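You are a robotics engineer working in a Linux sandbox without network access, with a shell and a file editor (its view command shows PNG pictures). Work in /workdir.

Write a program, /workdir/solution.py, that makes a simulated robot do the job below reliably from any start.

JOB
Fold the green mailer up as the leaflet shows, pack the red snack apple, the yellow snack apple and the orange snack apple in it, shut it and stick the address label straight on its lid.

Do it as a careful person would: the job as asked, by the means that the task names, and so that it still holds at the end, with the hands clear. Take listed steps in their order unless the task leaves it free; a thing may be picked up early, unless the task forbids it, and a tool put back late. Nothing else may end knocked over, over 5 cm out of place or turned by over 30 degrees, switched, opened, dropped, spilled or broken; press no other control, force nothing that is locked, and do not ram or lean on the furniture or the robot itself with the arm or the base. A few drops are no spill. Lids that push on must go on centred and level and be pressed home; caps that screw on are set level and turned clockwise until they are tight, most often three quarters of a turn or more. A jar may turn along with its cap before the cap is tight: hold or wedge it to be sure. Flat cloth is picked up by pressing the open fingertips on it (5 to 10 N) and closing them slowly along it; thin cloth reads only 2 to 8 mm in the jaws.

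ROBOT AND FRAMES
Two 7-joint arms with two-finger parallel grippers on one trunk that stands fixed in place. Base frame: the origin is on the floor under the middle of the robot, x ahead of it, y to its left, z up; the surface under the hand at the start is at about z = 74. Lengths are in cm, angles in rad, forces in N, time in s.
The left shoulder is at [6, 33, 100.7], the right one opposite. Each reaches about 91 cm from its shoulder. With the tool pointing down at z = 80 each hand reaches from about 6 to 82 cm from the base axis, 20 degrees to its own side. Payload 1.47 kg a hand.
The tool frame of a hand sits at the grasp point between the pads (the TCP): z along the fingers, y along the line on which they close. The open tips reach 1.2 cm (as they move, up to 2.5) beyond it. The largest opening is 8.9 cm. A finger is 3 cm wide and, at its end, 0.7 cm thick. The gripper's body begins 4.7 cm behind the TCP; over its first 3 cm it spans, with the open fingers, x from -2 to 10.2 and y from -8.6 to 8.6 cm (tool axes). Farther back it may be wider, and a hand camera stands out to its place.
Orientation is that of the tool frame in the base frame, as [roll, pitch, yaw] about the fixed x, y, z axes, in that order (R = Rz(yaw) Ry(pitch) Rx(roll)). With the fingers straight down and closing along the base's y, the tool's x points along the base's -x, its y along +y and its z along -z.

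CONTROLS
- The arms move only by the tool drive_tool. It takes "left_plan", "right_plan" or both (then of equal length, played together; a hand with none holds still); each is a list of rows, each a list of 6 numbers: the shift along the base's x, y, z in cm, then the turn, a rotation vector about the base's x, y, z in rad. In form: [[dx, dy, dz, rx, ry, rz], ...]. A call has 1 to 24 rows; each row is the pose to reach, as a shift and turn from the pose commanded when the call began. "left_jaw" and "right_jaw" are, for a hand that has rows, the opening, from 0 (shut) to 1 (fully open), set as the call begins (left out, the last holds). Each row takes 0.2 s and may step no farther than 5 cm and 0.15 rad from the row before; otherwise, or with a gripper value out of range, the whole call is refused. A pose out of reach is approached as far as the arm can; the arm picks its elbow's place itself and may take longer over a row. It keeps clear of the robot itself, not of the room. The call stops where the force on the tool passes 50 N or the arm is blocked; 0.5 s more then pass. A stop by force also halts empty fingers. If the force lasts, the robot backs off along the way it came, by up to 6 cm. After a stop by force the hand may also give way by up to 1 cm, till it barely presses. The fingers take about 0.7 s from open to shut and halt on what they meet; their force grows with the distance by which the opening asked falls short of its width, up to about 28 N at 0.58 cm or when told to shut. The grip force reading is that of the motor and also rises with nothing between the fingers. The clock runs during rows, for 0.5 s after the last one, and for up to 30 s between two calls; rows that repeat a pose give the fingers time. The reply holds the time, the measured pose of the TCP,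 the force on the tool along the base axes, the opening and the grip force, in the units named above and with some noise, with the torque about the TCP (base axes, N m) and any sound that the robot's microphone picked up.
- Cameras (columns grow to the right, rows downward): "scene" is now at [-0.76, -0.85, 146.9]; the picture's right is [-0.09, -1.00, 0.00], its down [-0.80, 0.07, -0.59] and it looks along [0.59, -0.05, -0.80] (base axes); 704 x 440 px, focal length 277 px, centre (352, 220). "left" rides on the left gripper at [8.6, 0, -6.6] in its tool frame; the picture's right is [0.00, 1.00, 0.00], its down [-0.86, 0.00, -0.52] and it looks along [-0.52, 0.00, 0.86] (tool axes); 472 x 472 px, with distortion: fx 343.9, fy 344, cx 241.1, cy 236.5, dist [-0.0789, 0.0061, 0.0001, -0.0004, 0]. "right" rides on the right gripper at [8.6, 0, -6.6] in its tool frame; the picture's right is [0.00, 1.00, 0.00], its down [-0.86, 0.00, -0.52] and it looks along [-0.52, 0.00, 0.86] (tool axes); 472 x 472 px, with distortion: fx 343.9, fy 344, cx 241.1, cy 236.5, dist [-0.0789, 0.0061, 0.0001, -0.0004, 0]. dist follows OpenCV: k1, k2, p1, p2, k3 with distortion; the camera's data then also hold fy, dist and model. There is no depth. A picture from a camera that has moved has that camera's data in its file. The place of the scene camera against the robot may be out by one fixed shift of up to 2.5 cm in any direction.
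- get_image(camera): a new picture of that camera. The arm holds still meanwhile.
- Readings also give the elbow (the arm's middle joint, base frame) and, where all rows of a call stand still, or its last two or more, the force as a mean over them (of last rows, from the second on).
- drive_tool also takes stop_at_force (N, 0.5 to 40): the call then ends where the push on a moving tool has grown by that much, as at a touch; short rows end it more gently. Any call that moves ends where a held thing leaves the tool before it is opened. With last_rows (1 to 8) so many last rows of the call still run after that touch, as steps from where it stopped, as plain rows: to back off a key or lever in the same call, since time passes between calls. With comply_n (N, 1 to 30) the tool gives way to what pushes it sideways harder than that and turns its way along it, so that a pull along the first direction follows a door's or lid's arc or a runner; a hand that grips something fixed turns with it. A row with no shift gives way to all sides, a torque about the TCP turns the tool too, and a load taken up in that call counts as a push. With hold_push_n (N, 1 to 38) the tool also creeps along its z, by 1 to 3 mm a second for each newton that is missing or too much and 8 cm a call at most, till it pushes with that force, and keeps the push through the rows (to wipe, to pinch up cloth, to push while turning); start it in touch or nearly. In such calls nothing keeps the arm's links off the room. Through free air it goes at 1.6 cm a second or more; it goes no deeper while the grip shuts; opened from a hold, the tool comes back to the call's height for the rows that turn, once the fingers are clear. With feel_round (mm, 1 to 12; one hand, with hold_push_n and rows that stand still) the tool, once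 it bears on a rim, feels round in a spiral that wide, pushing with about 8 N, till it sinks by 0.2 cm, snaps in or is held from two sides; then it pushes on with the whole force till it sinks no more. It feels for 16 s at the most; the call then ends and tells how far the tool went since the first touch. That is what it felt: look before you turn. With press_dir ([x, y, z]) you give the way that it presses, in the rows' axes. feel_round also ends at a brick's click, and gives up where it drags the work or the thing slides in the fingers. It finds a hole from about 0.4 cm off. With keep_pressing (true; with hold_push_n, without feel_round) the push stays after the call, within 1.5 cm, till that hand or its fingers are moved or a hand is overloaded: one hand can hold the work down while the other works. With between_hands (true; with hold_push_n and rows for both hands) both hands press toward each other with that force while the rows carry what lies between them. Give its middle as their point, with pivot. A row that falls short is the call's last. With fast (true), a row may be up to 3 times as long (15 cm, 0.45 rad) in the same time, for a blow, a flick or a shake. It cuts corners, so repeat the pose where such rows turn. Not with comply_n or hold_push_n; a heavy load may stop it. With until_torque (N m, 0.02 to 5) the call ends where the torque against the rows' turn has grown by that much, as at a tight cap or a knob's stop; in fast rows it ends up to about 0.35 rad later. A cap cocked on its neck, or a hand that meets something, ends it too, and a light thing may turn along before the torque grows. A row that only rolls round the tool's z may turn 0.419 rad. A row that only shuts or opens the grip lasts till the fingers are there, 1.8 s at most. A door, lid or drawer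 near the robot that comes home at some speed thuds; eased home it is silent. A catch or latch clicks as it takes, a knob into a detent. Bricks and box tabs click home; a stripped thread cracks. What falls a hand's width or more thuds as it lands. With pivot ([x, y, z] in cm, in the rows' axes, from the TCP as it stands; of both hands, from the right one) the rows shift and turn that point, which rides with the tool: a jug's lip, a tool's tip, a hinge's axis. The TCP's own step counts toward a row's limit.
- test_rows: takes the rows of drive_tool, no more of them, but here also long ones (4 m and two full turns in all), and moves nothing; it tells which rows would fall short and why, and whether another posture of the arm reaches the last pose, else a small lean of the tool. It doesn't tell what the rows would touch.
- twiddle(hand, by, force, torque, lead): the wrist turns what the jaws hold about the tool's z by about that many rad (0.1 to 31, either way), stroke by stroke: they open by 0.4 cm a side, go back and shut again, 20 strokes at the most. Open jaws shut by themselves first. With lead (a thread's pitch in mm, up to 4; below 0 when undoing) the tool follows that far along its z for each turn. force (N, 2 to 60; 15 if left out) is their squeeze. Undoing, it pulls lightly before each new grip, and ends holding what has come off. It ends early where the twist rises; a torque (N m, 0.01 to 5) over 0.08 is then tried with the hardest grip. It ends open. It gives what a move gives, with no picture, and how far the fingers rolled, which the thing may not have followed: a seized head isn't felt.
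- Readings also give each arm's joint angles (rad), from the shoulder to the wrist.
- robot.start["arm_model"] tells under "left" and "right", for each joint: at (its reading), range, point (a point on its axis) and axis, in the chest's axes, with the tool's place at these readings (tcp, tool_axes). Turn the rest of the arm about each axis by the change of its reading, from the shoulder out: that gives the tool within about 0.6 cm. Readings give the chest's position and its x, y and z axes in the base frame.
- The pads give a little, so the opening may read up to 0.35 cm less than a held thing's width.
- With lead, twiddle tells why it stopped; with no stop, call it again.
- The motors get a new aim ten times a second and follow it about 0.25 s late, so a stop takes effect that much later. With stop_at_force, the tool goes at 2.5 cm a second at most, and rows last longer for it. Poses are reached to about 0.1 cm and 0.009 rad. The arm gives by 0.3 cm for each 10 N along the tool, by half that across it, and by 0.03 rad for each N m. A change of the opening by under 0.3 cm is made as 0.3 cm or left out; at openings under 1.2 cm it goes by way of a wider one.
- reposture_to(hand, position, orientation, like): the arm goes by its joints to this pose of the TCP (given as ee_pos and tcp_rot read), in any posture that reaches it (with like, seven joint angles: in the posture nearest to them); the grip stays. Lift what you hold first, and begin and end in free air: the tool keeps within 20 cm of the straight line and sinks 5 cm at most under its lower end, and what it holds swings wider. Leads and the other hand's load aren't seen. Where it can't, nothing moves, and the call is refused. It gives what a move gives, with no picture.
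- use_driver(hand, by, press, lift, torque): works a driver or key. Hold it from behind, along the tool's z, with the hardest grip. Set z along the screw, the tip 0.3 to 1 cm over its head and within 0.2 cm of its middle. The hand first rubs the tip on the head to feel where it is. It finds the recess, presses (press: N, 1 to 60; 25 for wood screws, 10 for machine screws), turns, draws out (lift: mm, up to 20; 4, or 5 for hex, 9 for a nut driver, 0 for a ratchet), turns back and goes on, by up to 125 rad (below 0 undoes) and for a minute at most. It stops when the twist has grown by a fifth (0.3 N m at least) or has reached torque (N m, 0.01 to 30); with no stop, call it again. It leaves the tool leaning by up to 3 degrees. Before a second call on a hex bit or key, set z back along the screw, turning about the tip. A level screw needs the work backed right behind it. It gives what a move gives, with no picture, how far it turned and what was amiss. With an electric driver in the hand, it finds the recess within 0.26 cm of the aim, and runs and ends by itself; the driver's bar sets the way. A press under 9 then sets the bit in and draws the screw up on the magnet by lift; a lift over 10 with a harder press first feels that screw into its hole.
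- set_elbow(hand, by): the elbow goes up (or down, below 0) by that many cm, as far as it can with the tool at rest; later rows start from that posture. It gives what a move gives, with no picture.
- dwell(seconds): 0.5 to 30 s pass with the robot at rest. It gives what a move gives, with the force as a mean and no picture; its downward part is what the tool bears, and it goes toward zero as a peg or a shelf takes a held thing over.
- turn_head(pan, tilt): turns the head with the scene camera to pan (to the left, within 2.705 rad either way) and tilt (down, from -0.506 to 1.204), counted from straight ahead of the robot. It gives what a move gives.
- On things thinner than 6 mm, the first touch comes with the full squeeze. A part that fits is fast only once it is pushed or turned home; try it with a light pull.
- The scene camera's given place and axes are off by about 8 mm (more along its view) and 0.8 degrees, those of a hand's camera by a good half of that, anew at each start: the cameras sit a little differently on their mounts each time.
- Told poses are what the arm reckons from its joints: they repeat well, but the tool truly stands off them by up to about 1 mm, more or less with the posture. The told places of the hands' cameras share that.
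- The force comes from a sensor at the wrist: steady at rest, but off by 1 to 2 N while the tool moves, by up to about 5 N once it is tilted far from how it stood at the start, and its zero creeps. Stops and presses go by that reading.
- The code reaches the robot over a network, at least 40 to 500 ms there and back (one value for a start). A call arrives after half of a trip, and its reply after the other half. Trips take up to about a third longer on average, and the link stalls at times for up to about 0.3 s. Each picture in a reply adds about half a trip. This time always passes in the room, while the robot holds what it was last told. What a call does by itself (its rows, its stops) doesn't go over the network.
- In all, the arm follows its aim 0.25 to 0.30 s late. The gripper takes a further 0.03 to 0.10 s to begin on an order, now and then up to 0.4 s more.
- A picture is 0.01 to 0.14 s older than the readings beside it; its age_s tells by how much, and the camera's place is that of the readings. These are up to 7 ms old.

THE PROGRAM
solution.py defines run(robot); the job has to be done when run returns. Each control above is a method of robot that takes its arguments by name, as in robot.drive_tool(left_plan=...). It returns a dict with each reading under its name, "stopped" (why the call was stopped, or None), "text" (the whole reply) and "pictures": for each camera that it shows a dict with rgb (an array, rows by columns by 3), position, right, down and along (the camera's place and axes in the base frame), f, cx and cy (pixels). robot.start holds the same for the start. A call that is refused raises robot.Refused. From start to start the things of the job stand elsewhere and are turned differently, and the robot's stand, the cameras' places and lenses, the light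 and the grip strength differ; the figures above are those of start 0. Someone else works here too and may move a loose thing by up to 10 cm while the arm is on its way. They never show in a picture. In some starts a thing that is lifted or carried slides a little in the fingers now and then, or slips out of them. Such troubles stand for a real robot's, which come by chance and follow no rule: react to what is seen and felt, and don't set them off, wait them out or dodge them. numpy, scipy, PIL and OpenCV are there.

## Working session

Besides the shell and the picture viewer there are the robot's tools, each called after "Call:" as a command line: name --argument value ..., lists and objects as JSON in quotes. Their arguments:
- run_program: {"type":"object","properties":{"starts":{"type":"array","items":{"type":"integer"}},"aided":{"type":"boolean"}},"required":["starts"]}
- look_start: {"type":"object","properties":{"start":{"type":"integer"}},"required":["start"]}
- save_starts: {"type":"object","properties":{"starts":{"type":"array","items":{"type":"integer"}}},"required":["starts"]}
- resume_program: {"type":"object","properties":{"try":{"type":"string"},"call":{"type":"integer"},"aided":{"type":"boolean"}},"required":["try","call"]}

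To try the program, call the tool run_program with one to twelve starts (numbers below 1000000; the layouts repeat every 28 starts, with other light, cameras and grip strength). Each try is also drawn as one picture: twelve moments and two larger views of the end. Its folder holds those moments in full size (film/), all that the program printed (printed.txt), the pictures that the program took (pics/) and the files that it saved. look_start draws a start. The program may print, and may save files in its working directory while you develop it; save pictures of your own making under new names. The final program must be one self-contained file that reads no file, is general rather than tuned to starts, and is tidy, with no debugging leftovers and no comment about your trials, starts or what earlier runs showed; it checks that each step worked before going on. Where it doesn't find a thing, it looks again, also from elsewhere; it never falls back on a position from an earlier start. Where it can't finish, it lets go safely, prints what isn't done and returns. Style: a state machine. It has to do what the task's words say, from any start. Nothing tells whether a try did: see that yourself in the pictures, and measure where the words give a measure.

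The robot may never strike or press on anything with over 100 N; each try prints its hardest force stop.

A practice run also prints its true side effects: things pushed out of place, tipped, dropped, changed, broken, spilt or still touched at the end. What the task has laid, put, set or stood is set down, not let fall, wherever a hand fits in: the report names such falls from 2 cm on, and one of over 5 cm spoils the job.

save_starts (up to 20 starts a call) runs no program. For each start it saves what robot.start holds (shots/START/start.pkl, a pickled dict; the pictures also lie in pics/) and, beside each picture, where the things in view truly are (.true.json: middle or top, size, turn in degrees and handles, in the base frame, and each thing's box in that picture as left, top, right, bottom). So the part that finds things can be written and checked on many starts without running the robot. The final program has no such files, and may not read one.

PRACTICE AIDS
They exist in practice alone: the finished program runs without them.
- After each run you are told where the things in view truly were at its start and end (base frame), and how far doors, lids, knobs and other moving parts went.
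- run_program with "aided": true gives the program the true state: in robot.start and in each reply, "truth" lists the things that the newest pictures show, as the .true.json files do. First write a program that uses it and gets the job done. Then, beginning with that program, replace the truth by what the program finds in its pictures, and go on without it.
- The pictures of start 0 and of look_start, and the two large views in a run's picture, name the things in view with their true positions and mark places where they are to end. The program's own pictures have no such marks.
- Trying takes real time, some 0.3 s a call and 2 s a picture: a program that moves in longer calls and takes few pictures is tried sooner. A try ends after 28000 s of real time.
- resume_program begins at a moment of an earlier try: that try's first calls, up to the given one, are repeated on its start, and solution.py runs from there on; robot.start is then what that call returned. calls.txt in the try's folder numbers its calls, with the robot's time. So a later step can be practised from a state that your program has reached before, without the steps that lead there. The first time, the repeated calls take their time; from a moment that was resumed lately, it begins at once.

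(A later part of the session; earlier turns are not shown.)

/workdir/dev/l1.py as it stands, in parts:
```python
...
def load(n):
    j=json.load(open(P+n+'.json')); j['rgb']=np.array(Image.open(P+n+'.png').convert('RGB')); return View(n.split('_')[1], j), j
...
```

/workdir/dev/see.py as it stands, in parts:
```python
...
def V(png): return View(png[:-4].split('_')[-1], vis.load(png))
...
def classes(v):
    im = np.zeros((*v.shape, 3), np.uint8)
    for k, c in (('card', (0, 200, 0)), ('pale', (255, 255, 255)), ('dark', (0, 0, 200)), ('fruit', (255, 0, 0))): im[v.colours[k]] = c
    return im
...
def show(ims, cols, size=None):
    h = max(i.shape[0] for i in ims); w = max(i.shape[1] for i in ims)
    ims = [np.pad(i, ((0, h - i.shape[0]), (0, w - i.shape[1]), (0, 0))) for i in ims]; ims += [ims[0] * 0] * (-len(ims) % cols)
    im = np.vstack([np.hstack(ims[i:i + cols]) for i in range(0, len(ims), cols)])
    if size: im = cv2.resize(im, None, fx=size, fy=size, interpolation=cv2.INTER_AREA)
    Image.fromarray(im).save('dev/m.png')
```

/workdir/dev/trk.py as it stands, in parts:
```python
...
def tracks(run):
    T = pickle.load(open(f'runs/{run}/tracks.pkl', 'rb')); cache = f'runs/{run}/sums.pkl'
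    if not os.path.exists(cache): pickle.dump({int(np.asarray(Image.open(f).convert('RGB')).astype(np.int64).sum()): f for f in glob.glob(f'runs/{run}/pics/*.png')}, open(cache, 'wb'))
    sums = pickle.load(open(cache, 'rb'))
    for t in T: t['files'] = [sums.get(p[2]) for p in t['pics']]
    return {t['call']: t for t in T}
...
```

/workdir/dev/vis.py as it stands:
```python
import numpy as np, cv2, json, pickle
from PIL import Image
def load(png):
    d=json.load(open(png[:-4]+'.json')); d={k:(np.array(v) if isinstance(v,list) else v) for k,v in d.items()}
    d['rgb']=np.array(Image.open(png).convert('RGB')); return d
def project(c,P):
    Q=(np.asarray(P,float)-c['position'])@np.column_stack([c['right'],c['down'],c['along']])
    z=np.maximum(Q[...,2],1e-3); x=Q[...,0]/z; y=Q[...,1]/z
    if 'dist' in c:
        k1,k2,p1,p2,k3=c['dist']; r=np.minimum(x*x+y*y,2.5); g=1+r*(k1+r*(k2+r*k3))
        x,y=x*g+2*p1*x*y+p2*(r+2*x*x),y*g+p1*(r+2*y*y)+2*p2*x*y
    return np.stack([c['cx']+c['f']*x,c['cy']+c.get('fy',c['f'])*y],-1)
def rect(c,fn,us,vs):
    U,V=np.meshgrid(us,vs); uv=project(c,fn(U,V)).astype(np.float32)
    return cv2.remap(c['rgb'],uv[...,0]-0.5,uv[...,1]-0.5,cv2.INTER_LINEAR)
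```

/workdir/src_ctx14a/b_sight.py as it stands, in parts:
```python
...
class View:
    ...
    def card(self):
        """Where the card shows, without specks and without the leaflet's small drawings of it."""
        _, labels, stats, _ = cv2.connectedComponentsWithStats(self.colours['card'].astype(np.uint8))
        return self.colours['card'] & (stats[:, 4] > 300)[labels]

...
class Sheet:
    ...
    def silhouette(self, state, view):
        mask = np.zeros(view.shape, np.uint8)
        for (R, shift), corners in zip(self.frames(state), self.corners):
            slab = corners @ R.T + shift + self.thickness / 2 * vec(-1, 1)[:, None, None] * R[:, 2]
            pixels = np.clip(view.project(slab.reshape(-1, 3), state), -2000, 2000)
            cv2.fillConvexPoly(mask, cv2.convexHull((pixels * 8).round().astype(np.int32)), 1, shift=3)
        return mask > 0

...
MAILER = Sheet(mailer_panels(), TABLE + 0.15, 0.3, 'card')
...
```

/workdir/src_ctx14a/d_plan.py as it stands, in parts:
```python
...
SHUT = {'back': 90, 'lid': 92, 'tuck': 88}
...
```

View /workdir/runs/067_start183/film.png

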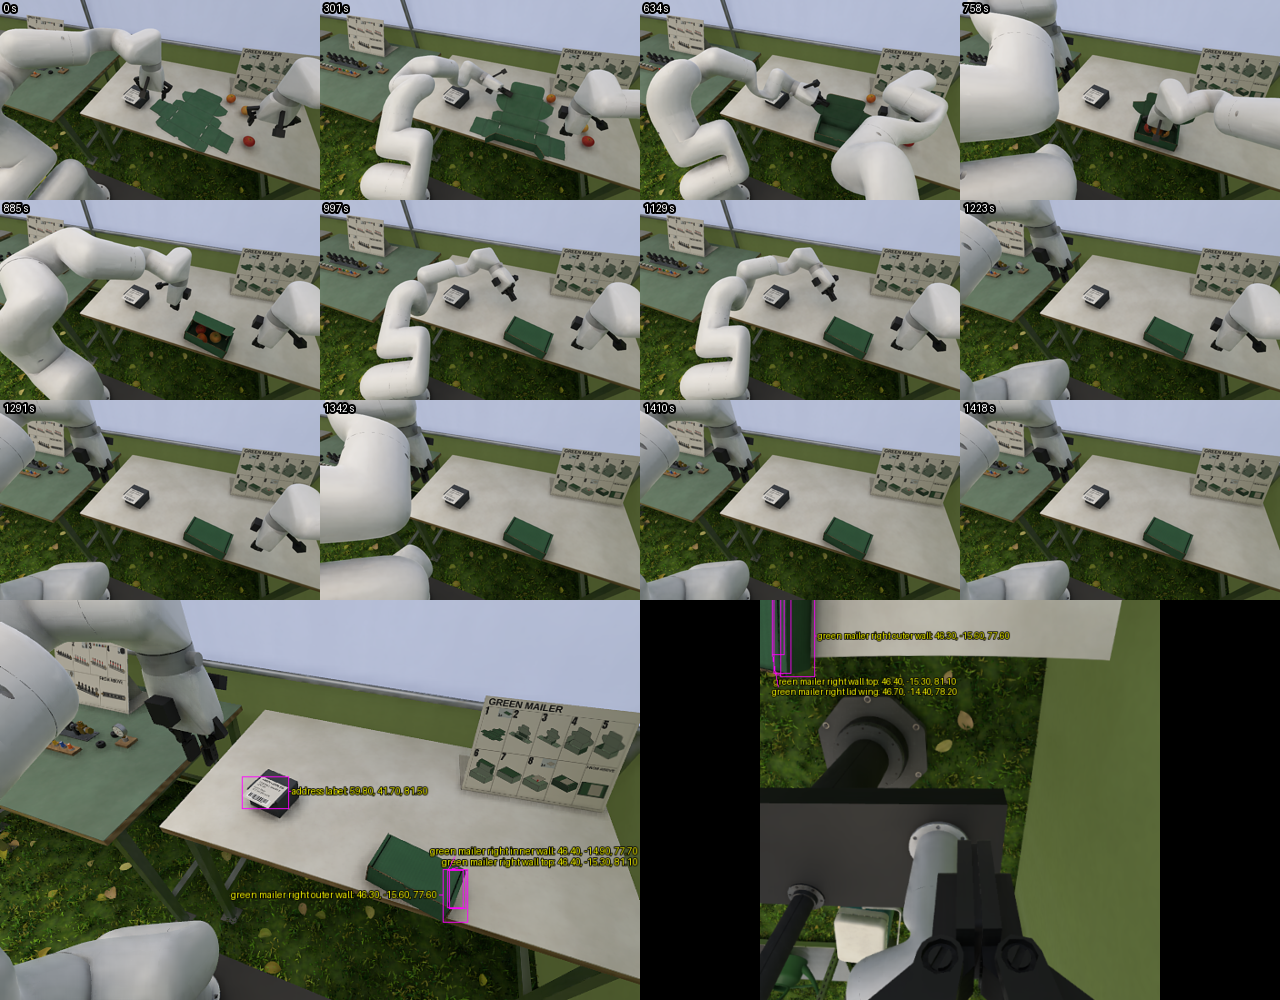

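```bash
cd /workdir; sed -n 556,592p runs/067_start183/log.txt | cut -c1-330; ls runs/067_start183/pics | grep png | awk -F_ '$1>=478 && $1<=545' | tr '\n' ' '; cat dev/ov.py; sed -n 1,452p src/b_sight.py | sed -n '150,452p'
```

```text
== shut call 481 t=900 apples []
  482 906s lookout/travel/travel L [-15.05  -4.77  20.59] F[1 0 1] g0.0 J[ 0.2 -0.1  0.4  2.2 -0.3  0.9  0.9] E[  8  30 130]
  483 908s lookout/travel/travel L [-18.    -3.    16.99] F[0 1 0] g0.0 J[ 0.1  0.1  0.3  2.  -0.   1.   1.8] E[ 14  31 129]
  484 909s lookout/travel/travel R [18.01 -3.02 16.98] F[0 0 0] g0.0 J[ 0.4 -0.3 -0.1  2.4 -0.   1.   2.1] E[  4 -34 130]
  485 909s pic scene look/track/view
  486 909s pic right look/track/view
SEE 486 (49.54,-5.66,-103.0)  mm 0.115 stray 0.000 cpu 0.1 | front=90 back=90 lid=29 tuck=57 Router=90 Rtop=85 Rinner=95 RfrontE=92 RbackE=95 Rwing=95 Louter=90 Ltop=85 Linner=95 LfrontE=92 LbackE=95 Lwing=95
  487 914s shut_lid/travel/travel L [-5.48  9.93 14.16] F[ 1 -1 -4] g0.0 J[-0.1  1.2  0.8  0.8  0.3  1.6 -0.1] E[ 35  31 107]
  488 916s shut/shut_lid L [-0.58  7.54  5.15] F[ 1 -1 -4] g0.0 J[-0.1  1.3  0.7  1.1  0.3  1.3 -0.2] E[ 35  31 106]
  489 918s shut_lid/travel/travel R [ 1.07 -0.44 23.3 ] F[0 0 0] g6.99 J[ 0.5  0.1  0.1  1.8 -0.   1.2  2.4] E[ 13 -29 129]
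  490 922s shut/shut_lid R [ 1.06 -0.94  9.87] F[-1 -3  4] g7.07 J[ 0.5  0.2  0.1  2.1 -0.   0.8  2.4] E[ 17 -27 128]
  491 924s shut/shut_lid R [ 1.04 -1.46  8.66] F[ 1 -1  9] g7.18 J[ 0.5  0.2  0.1  2.1 -0.1  0.8  2.4] E[ 16 -27 128]
  492 926s shut/shut_lid R [ 1.13 -2.35  8.45] F[0 2 5] g8.55 J[ 0.5  0.2  0.1  2.1 -0.   0.7  2.4] E[ 16 -27 128]
  493 928s shut/shut_lid R [ 1.14 -2.64  7.25] F[0 1 5] g8.55 J[ 0.5  0.3  0.1  2.2 -0.   0.7  2.4] E[ 17 -27 128]
  494 930s shut/shut_lid R [ 1.02 -8.08 10.46] F[0 0 0] g8.47 J[ 0.5  0.1  0.1  2.3 -0.   0.8  2.5] E[ 13 -28 129]
  495 933s shut/shut_lid R [ 0.96 -7.85  6.72] F[1 1 6] g8.59 J[ 0.5  0.2  0.1  2.3 -0.1  0.7  2.5] E[ 15 -27 129]
  496 935s shut/shut_lid R [ 7.01 -8.07 16.33] F[0 0 0] g8.47 J[ 0.5 -0.1  0.1  2.3  0.   0.9  2.4] E[  7 -32 130]
  497 938s shut/shut_lid L [-12.61   6.98  17.2 ] F[ 1 -1 -3] g0.0 J[-0.3  1.1  0.8  1.1  0.3  1.6 -0.2] E[ 33  37 112]
  498 939s lookout/travel/travel R [18.07 -2.95 17.06] F[0 0 1] g0.0 J[ 0.4 -0.3 -0.1  2.4 -0.   1.   2.1] E[  4 -34 130]
  499 939s pic scene look/track/view
  500 939s pic right look/track/view
SEE 500 (49.23,-5.62,-103.2)  mm 0.080 stray 0.000 cpu 0.3 | front=90 back=90 lid=56 tuck=60 Router=90 Rtop=85 Rinner=95 RfrontE=92 RbackE=95 Rwing=95 Louter=90 Ltop=85 Linner=95 LfrontE=92 LbackE=95 Lwing=95
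TROUBLE shut the lid panel stands at 56 degrees
  501 941s back_off/grip L [-12.58   7.21  17.12] F[ 1 -1 -3] g3.0 J[-0.3  1.1  0.8  1.1  0.3  1.6 -0.2] E[ 33  37 112]
  502 943s back_off L [-18.29   9.6   20.65] F[ 1 -1 -3] g3.0 J[-0.1  1.3  0.8  0.4  0.2  2.  -0.1] E[ 36  33 105]
  503 944s back_off/grip R [17.97 -2.64 16.97] F[0 0 0] g3.0 J[ 0.4 -0.3 -0.1  2.4 -0.   1.   2.1] E[  4 -34 130]
  504 946s back_off R [18.02 -2.61 30.91] F[0 0 0] g3.0 J[ 0.3 -0.3 -0.   2.1 -0.   1.4  2.1] E[  2 -35 130]
  505 950s stand_aside/travel/travel L [-39.6  -21.74  38.56] F[0 1 0] g3.0 J[-0.5 -0.5  0.3  2.   0.1  1.7 -0.3] E[ -2  26 129]
  506 953s stand_aside/travel/travel R [34.29 -4.48 38.56] F[0 0 1] g3.0 J[ 0.6 -0.6 -0.5  2.  -0.3  1.7  0.2] E[ -3 -42 127]
  507 953s pic scene back_off/track/view
SEE 507 (49.09,-5.55,-103.3)  mm 0.040 stray 0.000 cpu 0.1 | front=90 back=90 lid=56 tuck=60 Router=90 Rtop=85 Rinner=95 RfrontE=92 RbackE=95 Rwing=95 Louter=90 Ltop=85 Linner=95 LfrontE=92 LbackE=95 Lwing=95
  508 957s lookout/travel/travel R [18.05 -2.97 16.97] F[0 0 1] g0.0 J[ 0.3 -0.3 -0.   2.4 -0.   1.   2.1] E[  3 -34 130]
  509 957s pic scene look/track/view
  510 957s pic right look/track/view
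SEE 510 (49.19,-5.69,-103.2)  mm 0.082 stray 0.000 cpu 0.1 | front=90 back=90 lid=56 tuck=60 Router=90 Rtop=85 Rinner=95 RfrontE=92 RbackE=95 Rwing=95 Louter=90 Ltop=85 Linner=95 LfrontE=92 LbackE=95 Lwing=95
  511 961s stand_aside/travel/travel R [34.31 -4.47 38.6 ] F[0 1 0] g0.0 J[ 0.6 -0.6 -0.5  2.  -0.3  1.7  0.1] E[ -3 -42 127]
== shut call 511 t=961 apples []
484_scene.png 485_left.png 487_scene.png 488_left.png 494_scene.png 495_left.png 497_scene.png 498_left.png 505_scene.png 506_right.png 515_scene.png 516_right.png 529_scene.png 530_right.png 537_scene.png 539_scene.png 540_right.png 544_scene.png 545_right.png # ov.py [-c] run:call ... overlays of the belief (-c: with colour classes)
exec(open('/workdir/dev/trk.py').read())
ims = []; C = '-c' in sys.argv; H = '-h' in sys.argv
for a in sys.argv[1:]:
    if a[0] == '-': continue
    run, calls = a.split(':'); T = tracks(run)
    for c in calls.split(','):
        t = T[int(c)]
        for f in t['files'][H:]:
            im = overlay(f, MAILER, t['after']); k = classes(V(f))
            if 'scene' in f: im, k = [cv2.resize(x[70:340, 215:485], (472, 472), interpolation=cv2.INTER_CUBIC) for x in (im, k)]
            cv2.putText(im, f'{run[-2:]}:{c} {f[-13:-4]}', (4, 16), 0, .5, (255, 0, 0), 1); ims += [im] + [k] * C
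show(ims, 4, 0.8)
        """Adjusts the values named in spreads to the pictures. Also tells how many rim points agree."""
        names, scale = list(spreads), np.array(list(spreads.values()), float)
        first, change = np.array([state[name] for name in names], float), np.zeros(len(names))

        def adjusted(change):
            return {**state, **dict(zip(names, first + change * scale))}

        def misses(change):
            trial = adjusted(change)
            faces = self.rim(trial)[0]
            return np.concatenate([((view.project(faces[face, index], trial) - found) * normals).sum(axis=1)
                                   for view, (face, index, found, normals) in zip(views, edges)])

        for reach in reaches:
            edges = [self.edges(adjusted(change), view, background, reach) for view in views]
            miss = misses(change)
            slopes = np.column_stack([misses(change + 0.01 * step) - miss for step in np.eye(len(names))]) / 0.01
            step = np.zeros(len(names))
            for width in np.geomspace(reach, reach / 4, 6):
                weights = 0.3 / (1 + ((miss + slopes @ step) / width) ** 2) ** 2
                step = -np.linalg.solve(slopes.T * weights @ slopes + np.eye(len(names)),
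                                        slopes.T * weights @ miss + change)
            change = change + step
        return adjusted(change), int((np.abs(misses(change)) < 1.5).sum())


def mailer_panels():
    """The die-cut blank (X along the box, Y toward its lid): parent, hinge point, way outward, outline."""
    panels = {
        'base': (None, (0, 0), X, rectangle(-10.33, 10.33, -5.9, 5.9)),
        'front': ('base', (0, -5.9), -Y, rectangle(-10, 10, -12.8, -5.9)),
        'back': ('base', (0, 5.9), Y, rectangle(-10, 10, 5.9, 12.78)),
        'lid': ('back', (0, 12.78), Y, rectangle(-9.2, 9.2, 12.78, 24.27)),
        'tuck': ('lid', (0, 24.27), Y, mirrored([(8.7, 24.27), (8.7, 28.6), (8.4, 29.6), (7.7, 30.3), (6.7, 30.6)]))}
    ear = [(10, 6.1), (15.35, 6.5), (15.35, 11), (13, 12.33), (10, 12.55)]
    wing = [(9.2, 13.05), (11.1, 13.65), (13.2, 15.4), (15.1, 17.9), (15.1, 21.45), (9.2, 23.55)]
    for side in (1, -1):
        for name, parent, hinge, outline in (
                ('outer', 'base', 10.33, rectangle(10.33, 17.23, -5.95, 5.95)),
                ('top', ('outer', side), 17.23, rectangle(17.23, 17.91, -5.95, 5.95)),
                ('inner', ('top', side), 17.91, [(17.91, -5.6), (24.55, -5.25), (24.55, 5.25), (17.91, 5.6)]),
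                ('front ear', 'front', 10, [(x, -y) for x, y in ear]),
                ('back ear', 'back', 10, ear),
                ('wing', 'lid', 9.2, wing)):
            panels[name, side] = (parent, (side * hinge, 0), side * X, [(side * x, y) for x, y in outline])
    return panels


MAILER = Sheet(mailer_panels(), TABLE + 0.15, 0.3, 'card')
FEEDER_TOP = 7.5
LABEL = Sheet({'held': (None, (0, 0), X, rectangle(-5, -1.67, -5, -1.67)),
               'droop': ('held', (0, -1.67), Y, rectangle(-5, -1.67, -1.67, 5)),
               'sag': ('droop', (-1.67, 0), X, rectangle(-1.67, 1.67, -5, 5)),
               'curl': ('sag', (1.67, 0), X, rectangle(1.67, 5, -5, 5))}, TABLE + FEEDER_TOP, 0.02, 'pale')
FEEDER = Sheet({'block': (None, (0, 0), X, rectangle(-6, 6, -2, 8.3))}, TABLE + 3.7, 7.4, 'dark')
APPLE = 2.65


def place_of(state):
    return {key: state[key] for key in ('x', 'y', 'yaw')}


def frame_of(state):
    return Frame(state['x'], state['y'], state['yaw'])


def placed(state, frame):
    return {**state, 'x': frame.x, 'y': frame.y, 'yaw': frame.yaw}


def grown(mask, cells):
    disc = cv2.getStructuringElement(cv2.MORPH_ELLIPSE, (2 * cells + 1, 2 * cells + 1))
    return cv2.dilate(mask.astype(np.uint8), disc) > 0


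def largest_patch(mask):
    _, labels, stats, _ = cv2.connectedComponentsWithStats(mask.astype(np.uint8))
    return labels == 1 + stats[1:, 4].argmax() if len(stats) > 1 else mask


def best_match(picture, pattern_at):
    """Slides and turns a pattern over a chart. Gives the score, the cell and the angle of the best place."""
    best = (-np.inf, None, None)
    for yaw in range(-180, 180, 4):
        scores = cv2.filter2D(picture.astype(np.float32), -1, pattern_at(yaw), borderType=cv2.BORDER_CONSTANT)
        if scores.max() > best[0]:
            best = (scores.max(), np.unravel_index(scores.argmax(), scores.shape), yaw)
    return best


def stamp(outlines, yaw, half, cell):
    """Outlines turned by yaw and drawn about the middle of a small chart."""
    size = round(half / cell)
    chart = np.zeros((2 * size + 1, 2 * size + 1), np.uint8)
    for outline in outlines:
        cells = np.array(outline)[:, :2] @ rot(UP, yaw)[:2, :2].T / cell + size
        cv2.fillPoly(chart, [(cells[:, ::-1] * 8).round().astype(np.int32)], 1, shift=3)
    return chart.astype(np.float32)


def spot_blank(view, mounts):
    """The rough place of the flat blank anywhere on the table, or None."""
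    points = grid(np.arange(10, 110), np.arange(-70, 60), TABLE)
    chart = view.chart('card', points, mounts) - 0.5 * view.chart('pale', points, mounts)
    score, cell, yaw = best_match(chart, lambda yaw: stamp(MAILER.corners, yaw, 33, 1))
    return {'x': points[cell][0], 'y': points[cell][1], 'yaw': yaw} if score > 500 else None


def spot_label(view, mounts):
    """The rough place of the label on its dark feeder, or None."""
    points = grid(np.arange(22, 95, 0.5), np.arange(-25, 70, 0.5), TABLE + FEEDER_TOP)
    dark, pale = view.chart('dark', points, mounts), view.chart('pale', points, mounts)

    def pattern(yaw):
        paper = stamp([rectangle(-4.6, 4.6, -5, 4.6)], yaw, 12, 0.5)
        block = stamp([rectangle(-5.8, 5.8, -1.5, 8)], yaw, 12, 0.5) * (
            1 - stamp([rectangle(-4.9, 4.9, -5, 5)], yaw, 12, 0.5))
        return block / block.sum() - paper / paper.sum()

    score, cell, yaw = best_match(dark.astype(float) - pale, pattern)
    trials = [LABEL.fit({**mounts, 'x': points[cell][0], 'y': points[cell][1], 'yaw': (yaw + turn) % 360 - 180},
                        {'x': 1, 'y': 1, 'yaw': 6}, [view], 'dark', (6, 4, 3))[0] for turn in (0, 90, 180, 270)]

    def likeness(state):
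        block = FEEDER.silhouette(state, view) & ~LABEL.silhouette(state, view)
        return view.colours['dark'][block].sum() - view.colours['pale'][block].sum()

    return place_of(max(trials, key=likeness)) if score > 0.9 else None


def feeder_has_left(view, state, arms):
    """Whether the feeder's place shows no feeder, as far as no arm hides it."""
    block = np.uint8(~grown(~FEEDER.silhouette(state, view) | LABEL.silhouette(state, view), 1))
    for point in np.concatenate([arm.links for arm in arms]):
        depth = (point - view.position) @ view.axes[:, 2]
        if depth > 10:
            cv2.circle(block, view.project(point, state).astype(int).tolist(), int(12 * view.focal[0] / depth), 0, -1)
    return block.sum() > 150 and view.colours['pale'][block > 0].mean() > 0.3


def spot_apples(view, mounts):
    """The middles of the apples that stand on the table, from their round outlines."""
    mask = cv2.morphologyEx(view.colours['fruit'].astype(np.uint8), cv2.MORPH_OPEN, np.ones((3, 3), np.uint8))
    height, apples = TABLE + APPLE, []

    def misses(middle, eye, rim):
        return np.linalg.norm(np.cross(rim, vec(*middle, height) - eye), axis=1) - APPLE

    for contour in cv2.findContours(mask, cv2.RETR_EXTERNAL, cv2.CHAIN_APPROX_NONE)[0]:
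        blob = cv2.drawContours(np.zeros_like(mask), [contour], 0, 1, -1)
        depth = cv2.distanceTransform(np.pad(blob, 1), cv2.DIST_L2, 5)[1:-1, 1:-1]
        eye, rim = view.rays(contour[:, 0].astype(float), mounts)
        while depth.max() > 4:
            row, column = np.unravel_index(depth.argmax(), depth.shape)
            ray = view.rays(vec(column, row), mounts)[1][0]
            distance = (height - eye[2]) / min(ray[2], -0.05)
            radius = APPLE * view.focal[0] / distance
            if not 0.65 * radius < depth.max() < 1.5 * radius:
                break
            cv2.circle(depth, (int(column), int(row)), round(1.25 * radius), 0, -1)
            middle = (eye + distance * ray)[:2]
            fit = least_squares(misses, middle, loss='cauchy', f_scale=0.25,
                                args=(eye, rim[misses(middle, eye, rim) < 1.5]))
            if (np.abs(fit.fun) < 0.45).sum() > 2.2 * radius and all(norm(fit.x - other) > 3 for other in apples):
                apples.append(fit.x)
    return apples


def yellowness(view, mounts, apple):
    """Low for the red apple, middling for the orange one and high for the yellow one."""
    pixels = view.project(grid(*np.linspace(apple - 1.5, apple + 1.5, 7).T, TABLE + APPLE), mounts)
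    return np.median(sample(view.hue, pixels))


class Room:
    """What stays where it is: the table's edges, the wall on its right, the leaflet and the label feeder."""

    CELL, BLUR, WALL_GAP = 0.25, 1.5, 7
    POINTS = grid(np.arange(15, 115, CELL), np.arange(-95, 95, CELL), TABLE)

    def __init__(self, view, state, feeder, apples):
        self.feeder = frame_of(feeder)
        xs, ys = self.POINTS[:, 0, 0], self.POINTS[0, :, 1]
        pixels = view.project(self.POINTS, state)
        level = cv2.GaussianBlur(view.level, (0, 0), 0.8)
        plain = view.colours['pale'] & (np.hypot(*np.gradient(level)) < 0.02 * level)
        covered = sample(grown(MAILER.silhouette(state, view) | FEEDER.silhouette({**state, **feeder}, view), 5),
                         pixels) > 0.5
        for apple in apples:
            covered |= np.linalg.norm(self.POINTS[..., :2] - apple, axis=-1) < 7
        plain = sample(plain, pixels) > 0.5
        top = largest_patch(grown(~grown(~(plain | covered), 4), 4))
        bare = grown(top & plain, 6) & view.chart('pale', self.POINTS, state)
        columns = np.flatnonzero((top & plain).sum(axis=0) > 60)
        front = xs[bare[:, columns].argmax(axis=0)]
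        if len(columns) < 200:
            raise Trouble('the table top is not in sight')
        self.line = vec(0, np.percentile(front, 35))
        for width in (3, 1.5, 0.7):
            near = np.abs(front - self.edge(ys[columns])) < width
            self.line = np.polyfit(ys[columns][near], front[near], 1)
        depth = self.POINTS[..., 0] - self.edge(self.POINTS[..., 1])
        self.right = float(np.median(ys[bare[(xs > self.edge(0) + 12) & (xs < self.edge(0) + 36)].argmax(axis=1)]))
        clutter = ~top & (depth > 25) & (depth < 64) & (ys > self.right + 3) & (ys < ys[columns[-1]] - 10)
        leaflet = np.zeros(top.shape, np.uint8)
        cells = cv2.findNonZero(largest_patch(grown(~grown(~clutter, 8), 8)).astype(np.uint8))
        if cells is not None:
            cv2.fillConvexPoly(leaflet, cv2.convexHull(cells), 1)
        leaflet = np.maximum.accumulate(leaflet)
        outside, inside = (cv2.distanceTransform(mask, cv2.DIST_L2, 5) for mask in (1 - leaflet, leaflet))
        self.to_leaflet = self.CELL * (outside - inside) + self.BLUR

    def edge(self, y):
        """The x of the table's front edge."""
        return np.polyval(self.line, y)

    def on_table(self, place):
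        return 0 < place[0] - self.edge(place[1]) < 70 and 0 < place[1] - self.right < 127

    def clearance(self, points):
        """How near the points come to the feeder, the wall or the leaflet, which leans back."""
        beyond = np.abs(self.feeder.local(points) - vec(0, 3.15, 0)) - vec(6, 5.15, FEEDER_TOP)
        height = points[:, 2:] - TABLE
        cells = ((points[:, :2] - height * vec(0.35, 0) - self.POINTS[0, 0, :2]) / self.CELL).astype(int)
        cells = np.clip(cells, 0, np.array(self.to_leaflet.shape) - 1)
        return min(np.linalg.norm(np.maximum(beyond, 0), axis=1).min(), self.to_leaflet[tuple(cells.T)].min(),
                   points[:, 1].min() - self.right + self.WALL_GAP)


class Eyes:
    """The cameras, and what they have shown of the mailer."""

    CAMERAS = {'scene': 1.0, 'left': 0.6, 'right': 0.6}

    def __init__(self, bot):
        self.bot, self.views, self.shapes, self.loose = bot, [], [], []
        self.state = dict.fromkeys([*MAILER.panels, *itertools.product(self.CAMERAS, range(6))], 0.0)

    @property
    def box(self):
        return frame_of(self.state)

    def view(self, camera):
        return View(camera, self.bot.ask('get_image', camera=camera)['pictures'][camera])

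    def calibrate(self, views):
        """Finds the flat blank and the errors of the cameras' mounts together."""
        spreads = {'x': 3, 'y': 3, 'yaw': 5}
        for camera, scale in self.CAMERAS.items():
            spreads.update({(camera, i): scale * spread for i, spread in enumerate((0.6, 0.6, 1.2) + 3 * (0.014,))})
        state, count = MAILER.fit(self.state, spreads, views, reaches=(30, 20, 14, 8, 4, 3, 3))
        if min(MAILER.fit(state, {'x': 0.01}, [view], reaches=(3,))[1] for view in views) < 35:
            raise Trouble('the pictures of the blank do not agree')
        self.state = state

    def stray(self, state):
        """The share of the card near the mailer in the scene picture that lies outside its outline."""
        distance = cv2.distanceTransform(np.uint8(~MAILER.silhouette(state, self.views[0])), cv2.DIST_L2, 3)
        near = distance[self.views[0].card & (distance < 50)]
        return (near > 3).sum() / max(len(near), 1)

    def foresee(self, *shapes, loose=()):
        """Notes the shapes that the next piece of work may leave, the intended one first."""
        now = {hinge: self.state[hinge] for hinge in MAILER.panels}
        self.shapes, self.loose = [{**now, **shape} for shape in (*shapes, {})], list(loose)

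    def track(self, arms, loose=()):
        """Looks with the head and these arms. Finds the mailer's place, the likeliest shape and the loose hinges."""
        self.views = [self.view(camera) for camera in ('scene', *(arm.name for arm in arms))]
        shapes, loose = self.shapes or [{}], list(dict.fromkeys([*self.loose, *loose]))
        spreads = {'x': 1.5, 'y': 1.5, 'yaw': 4, **dict.fromkeys(loose, 6)}

        def fitted(state):
            state = MAILER.fit(state, spreads, self.views, reaches=(14, 8))[0]
            for hinge in loose:
                trials = {turn: {**state, hinge: state[hinge] + turn} for turn in range(-18, 19, 3)}
                state = trials[min(trials, key=lambda turn: self.mismatch(trials[turn]) + 0.0006 * abs(turn))]
            return MAILER.fit(state, spreads, self.views, reaches=(8, 4, 3))

        def likeliest(state):
            fits = [fitted({**state, **shape}) for shape in shapes]
            return min(fits, key=lambda fit: self.mismatch(fit[0]) - 0.004 * (fit is fits[0]))

        state, count = likeliest(self.state)
        if count < 50 or self.stray(state) > 0.04:
            trials = [MAILER.fit({**state, 'x': self.box.x + dx, 'y': self.box.y + dy, 'yaw': self.box.yaw + turn},
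                                 {'x': 5, 'y': 5, 'yaw': 12}, self.views[:1], reaches=(20, 14, 8))[0]
                      for dx, dy, turn in itertools.product((-7, 0, 7), (-7, 0, 7), (-20, 0, 20))]
            state, count = likeliest(min([state, *trials], key=self.mismatch))
        if count < 50 or self.stray(state) > 0.15:
            raise Trouble('the mailer does not look as expected')
        self.state = state
        if arms:
            self.shapes, self.loose = [], []
        return self.box

    def mismatch(self, state):
        """How many pixels of the last pictures speak against a state, as a share of the mailer's own."""
        total = 0
        for view in self.views:
            drawn = MAILER.silhouette(state, view)
            total += ((drawn & view.colours['pale']).sum() + (view.card & ~drawn).sum()) / max(view.card.sum(), 2000)
        return total
```

```bash
cd /workdir; cat dev/trk.py; python3 dev/ov.py 067_start183:486,500,510; sed -n 1,150p src/b_sight.py
```

```text
exec(open('/workdir/dev/see.py').read())
import pickle, os
def tracks(run):
    T = pickle.load(open(f'runs/{run}/tracks.pkl', 'rb')); cache = f'runs/{run}/sums.pkl'
    if not os.path.exists(cache): pickle.dump({int(np.asarray(Image.open(f).convert('RGB')).astype(np.int64).sum()): f for f in glob.glob(f'runs/{run}/pics/*.png')}, open(cache, 'wb'))
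    sums = pickle.load(open(cache, 'rb'))
    for t in T: t['files'] = [sums.get(p[2]) for p in t['pics']]
    return {t['call']: t for t in T}
def KEY(k): return k if isinstance(k, str) else ('R' if k[1] > 0 else 'L') + k[0].replace(' ear', 'E')


# ---------------------------------------------------------------- seeing

class View:
    """One picture with its camera, and the kinds of colour in it."""

    def __init__(self, camera, picture):
        self.camera = camera
        self.position = np.array(picture['position'], float)
        self.axes = np.column_stack([picture[key] for key in ('right', 'down', 'along')])
        self.focal = vec(picture['f'], picture.get('fy', picture['f']))
        self.centre = vec(picture['cx'], picture['cy']) - 0.5
        self.dist = np.array(picture.get('dist', np.zeros(5)), float)
        rgb = cv2.GaussianBlur(np.asarray(picture['rgb'], np.float32), (0, 0), 0.7) + 4
        self.shape = rgb.shape[:2]
        lowest = rgb.min(axis=2)
        grey = lowest > 0.72 * rgb.max(axis=2)
        white = np.median(rgb[grey & (lowest >= np.percentile(lowest[grey], 60))], axis=0)
        red, green, blue = np.moveaxis(rgb / white, 2, 0)
        low, high = np.minimum(np.minimum(red, green), blue), np.maximum(np.maximum(red, green), blue)
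        self.level, self.hue = red, green / red
        self.colours = {
            'card': (green > 1.22 * red) & (blue > 0.58 * green) & (blue < 1.03 * green) & (green > 0.09),
            'pale': (low > 0.45) & (low > 0.76 * high),
            'dark': (high < 0.55) & (green < 1.22 * red) & (blue > 0.9 * green) & (red < 1.25 * green),
            'fruit': (red > 1.55 * blue) & (red > 1.1 * green) & (red > 0.3)}

    def card(self):
        """Where the card shows, without specks and without the leaflet's small drawings of it."""
        _, labels, stats, _ = cv2.connectedComponentsWithStats(self.colours['card'].astype(np.uint8))
        return self.colours['card'] & (stats[:, 4] > 300)[labels]

    def place(self, mounts):
        """The camera's place and axes, corrected for how it sits on its mount."""
        error = np.array([mounts[self.camera, i] for i in range(6)])
        return self.position + self.axes @ error[:3], self.axes @ spin(error[3:])

    def project(self, points, mounts):
        position, R = self.place(mounts)
        local = (points - position) @ R
        flat = local[..., :2] / np.maximum(local[..., 2:], 0.5)
        r = np.minimum((flat ** 2).sum(axis=-1, keepdims=True), 2.0)
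        k1, k2, _, _, k3 = self.dist
        return self.centre + self.focal * flat * (1 + r * (k1 + r * (k2 + r * k3)))

    def rays(self, pixels, mounts):
        position, R = self.place(mounts)
        flat = cv2.undistortPoints(((pixels - self.centre) / self.focal).reshape(-1, 1, 2), np.eye(3),
                                   self.dist * vec(1, 1, 0, 0, 1)).reshape(-1, 2)
        rays = np.c_[flat, np.ones(len(flat))] @ R.T
        return position, rays / np.linalg.norm(rays, axis=1, keepdims=True)

    def chart(self, colour, points, mounts):
        """Whether each of a grid of points shows that colour."""
        return sample(self.colours[colour], self.project(points, mounts)) > 0.5


def sample(image, pixels):
    pixels = np.clip(pixels, -9, 9999).astype(np.float32)
    return cv2.remap(image.astype(np.float32), pixels[..., 0], pixels[..., 1], cv2.INTER_LINEAR)


def grid(xs, ys, z):
    x, y = np.meshgrid(xs, ys, indexing='ij')
    return np.stack([x, y, np.full(x.shape, float(z))], axis=-1)


def mirrored(half):
    return half + [(-x, y) for x, y in half[::-1]]


def rectangle(x0, x1, y0, y1):
    return [(x0, y0), (x1, y0), (x1, y1), (x0, y1)]


class Sheet:
    """Flat panels joined by hinges. A state gives its x, y and yaw and each hinge's angle."""

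    def __init__(self, panels, height, thickness, colour):
        self.panels, self.height, self.thickness, self.colour = panels, height, thickness, colour
        self.corners, self.rims = [], []
        for _, _, _, outline in panels.values():
            corners = np.c_[outline, np.zeros(len(outline))]
            rims = []
            for start, end in zip(corners, np.roll(corners, -1, axis=0)):
                count = max(1, round(norm(end - start) / 0.8))
                rims += [(start + (end - start) * (i + 0.5) / count, unit(end - start)) for i in range(count)]
            self.corners.append(corners)
            self.rims.append(np.array(rims))

    def frames(self, state):
        root = state.get('root', ORIGIN)
        frames = {None: (root.R @ rot(UP, state['yaw']), root.p + root.R @ vec(state['x'], state['y'], self.height))}
        for name, (parent, hinge, outward, _) in self.panels.items():
            R, shift = frames[parent]
            turn, hinge = rot(np.cross(outward, UP), state.get(name, 0)), vec(*hinge, 0)
            frames[name] = R @ turn, shift + R @ (hinge - turn @ hinge)
        return [frames[name] for name in self.panels]

    def rim(self, state):
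        """Points along the panels' edges on both faces, and the edges' directions."""
        frames = self.frames(state)
        points = np.concatenate([rims[:, 0] @ R.T + shift + self.thickness / 2 * vec(-1, 1)[:, None, None] * R[:, 2]
                                 for (R, shift), rims in zip(frames, self.rims)], axis=1)
        return points, np.concatenate([rims[:, 1] @ R.T for (R, _), rims in zip(frames, self.rims)])

    def surface(self, state):
        """Points on the panels' edges and in their middles."""
        return np.concatenate([np.r_[rims[::2, 0], corners.mean(axis=0, keepdims=True)] @ R.T + shift
                               for (R, shift), rims, corners in zip(self.frames(state), self.rims, self.corners)])

    def silhouette(self, state, view):
        mask = np.zeros(view.shape, np.uint8)
        for (R, shift), corners in zip(self.frames(state), self.corners):
            slab = corners @ R.T + shift + self.thickness / 2 * vec(-1, 1)[:, None, None] * R[:, 2]
            pixels = np.clip(view.project(slab.reshape(-1, 3), state), -2000, 2000)
            cv2.fillConvexPoly(mask, cv2.convexHull((pixels * 8).round().astype(np.int32)), 1, shift=3)
        return mask > 0

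    def edges(self, state, view, background, reach):
        """Looks across the silhouette for the sheet's edge. Gives which rim points were met and where."""
        faces, directions = self.rim(state)
        pixels = view.project(faces, state)
        along = view.project(faces[0] + 0.1 * directions, state) - pixels[0]
        across = along[:, ::-1] * vec(1, -1) / (np.linalg.norm(along, axis=1, keepdims=True) + 1e-9)
        normals, index = np.r_[across, -across], np.tile(np.arange(len(across)), 2)
        face = (((pixels[1] - pixels[0])[index] * normals).sum(axis=1) > 0).astype(int)
        start = pixels[face, index]
        covered = sample(self.silhouette(state, view), start[:, None] + normals[:, None] * vec(-2, 2, 4, 6)[:, None])
        keep = (covered[:, 0] > 0.5) & (covered[:, 1:].max(axis=1) < 0.3)
        if not keep.any():
            return np.zeros(0, int), np.zeros(0, int), np.zeros((0, 2)), np.zeros((0, 2))
        face, index, start, normals = face[keep], index[keep], start[keep], normals[keep]
        offsets = np.arange(-reach - 3, reach + 3.1, 0.5)
        lines = start[:, None] + normals[:, None] * offsets[:, None]
        level = sample(view.level, lines)
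        valid = (sample(view.colours[self.colour], lines)[:, :-12] > 0.6) & (
            sample(view.colours[background], lines)[:, 12:] > 0.6)
        slope = np.abs(level[:, 7:-5] - level[:, 5:-7])
        best = (slope * valid / (1 + (offsets[6:-6] / (1.5 * reach)) ** 2)).argmax(axis=1)
        rows, near = np.arange(len(best))[:, None], np.clip(best[:, None] + np.arange(-2, 3), 0, slope.shape[1] - 1)
        weights = slope[rows, near] ** 3 + 1e-12
        found = start + normals * ((offsets[6:-6][near] * weights).sum(axis=1) / weights.sum(axis=1))[:, None]
        met = (valid & (slope > 0.04))[rows[:, 0], best]
        return face[met], index[met], found[met], normals[met]

    def fit(self, state, spreads, views, background='pale', reaches=(14, 8, 4, 3)):
        """Adjusts the values named in spreads to the pictures. Also tells how many rim points agree."""
```

View /workdir/dev/m.png

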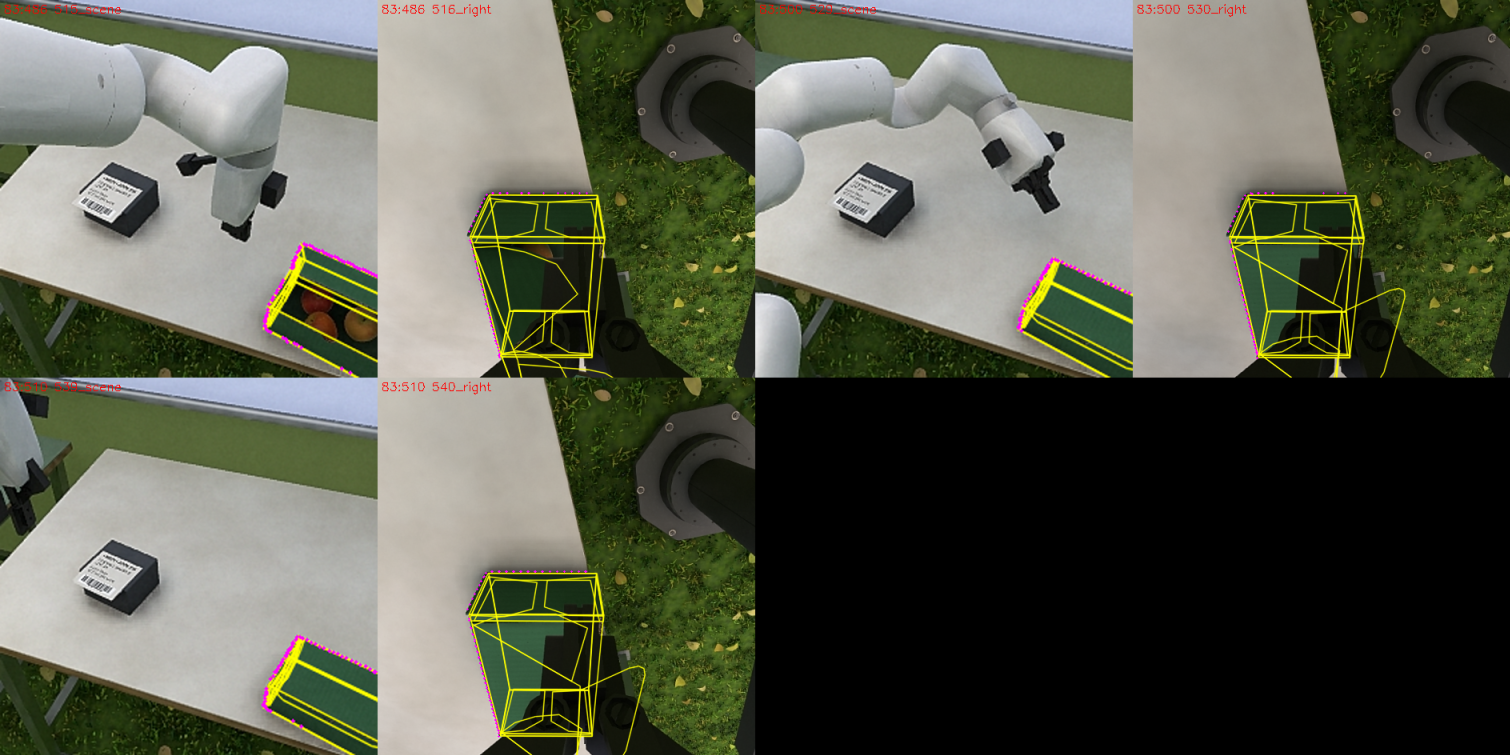

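```bash
cd /workdir; cat dev/see.py | head -60; python3 - <<'E'
exec(open('/workdir/dev/trk.py').read())
T=tracks('067_start183')
t=T[500]; print(t.keys(), t['files'])
E
```

```text
import sys, json, time, glob; sys.path.insert(0, 'dev')
import vis
from PIL import Image
exec(open('src/a_core.py').read() + open('src/b_sight.py').read())
np.set_printoptions(precision=2, suppress=True, linewidth=170)
CAMS = ('scene', 'left', 'right')
M0 = {(c, i): 0.0 for c in CAMS for i in range(6)}
def V(png): return View(png[:-4].split('_')[-1], vis.load(png))
def things(s):
    T = {}
    for k in CAMS:
        for t in json.load(open(f'shots/{s}/pics/000_{k}.true.json'))['things']:
            if t['name'] == 'snack apple': T.setdefault('A', set()).add(tuple(t['centre']))
            elif 'centre' in t: T[t['name']] = (*t['centre'][:2], t.get('yaw'))
    return T
def classes(v):
    im = np.zeros((*v.shape, 3), np.uint8)
    for k, c in (('card', (0, 200, 0)), ('pale', (255, 255, 255)), ('dark', (0, 0, 200)), ('fruit', (255, 0, 0))): im[v.colours[k]] = c
    return im
def overlay(png, sheet, state, bg='pale', k=1):
    v = V(png); im = cv2.resize(vis.load(png)['rgb'], None, fx=k, fy=k, interpolation=cv2.INTER_CUBIC)
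    for (R, sh), c in zip(sheet.frames(state), sheet.corners):
        cv2.polylines(im, [((v.project(c @ R.T + sh, state) + .5) * k * 8 - 4).round().astype(np.int32)], True, (255, 255, 0), 1, cv2.LINE_AA, 3)
    for p in sheet.edges(state, v, bg, 3)[2]: cv2.circle(im, tuple(((p + .5) * k).astype(int).tolist()), 1, (255, 0, 255), -1)
    return im
def show(ims, cols, size=None):
    h = max(i.shape[0] for i in ims); w = max(i.shape[1] for i in ims)
    ims = [np.pad(i, ((0, h - i.shape[0]), (0, w - i.shape[1]), (0, 0))) for i in ims]; ims += [ims[0] * 0] * (-len(ims) % cols)
    im = np.vstack([np.hstack(ims[i:i + cols]) for i in range(0, len(ims), cols)])
    if size: im = cv2.resize(im, None, fx=size, fy=size, interpolation=cv2.INTER_AREA)
    Image.fromarray(im).save('dev/m.png')
dict_keys(['call', 'before', 'after', 'truth', 'args', 'pics', 'files']) ['runs/067_start183/pics/529_scene.png', 'runs/067_start183/pics/530_right.png']
```

```bash
cd /workdir; cat > dev/sh1.py <<'E'
exec(open('/workdir/dev/trk.py').read())
exec(open('src/c_moves.py').read()); exec(open('src/d_plan.py').read())
T=tracks('067_start183'); t=T[500]
ims=[]
for f in t['files']:
    v=V(f); a={**t['after'],**SHUT}; b=t['after']
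    for n,s in (('shut',a),('ajar',b)):
        d=MAILER.silhouette(s,v)
        print(f[-13:],n,'drawn&pale',(d&v.colours['pale']).sum(),'card&~drawn',(v.card&~d).sum(),'card',v.card.sum())
    k=classes(v); k[v.colours['card']&~v.card]=(0,90,0)
    for s,c in ((a,(255,255,0)),(b,(255,0,255))):
        cs=cv2.findContours(np.uint8(MAILER.silhouette(s,v)),cv2.RETR_EXTERNAL,cv2.CHAIN_APPROX_NONE)[0]; cv2.drawContours(k,cs,-1,c,1)
    ims+=[vis.load(f)['rgb'],k]
show(ims,2)
E
python3 dev/sh1.py
```

```text
529_scene.png shut drawn&pale 169 card&~drawn 0 card 5382
529_scene.png ajar drawn&pale 177 card&~drawn 0 card 5382
530_right.png shut drawn&pale 122 card&~drawn 577 card 13466
530_right.png ajar drawn&pale 366 card&~drawn 269 card 13466
```

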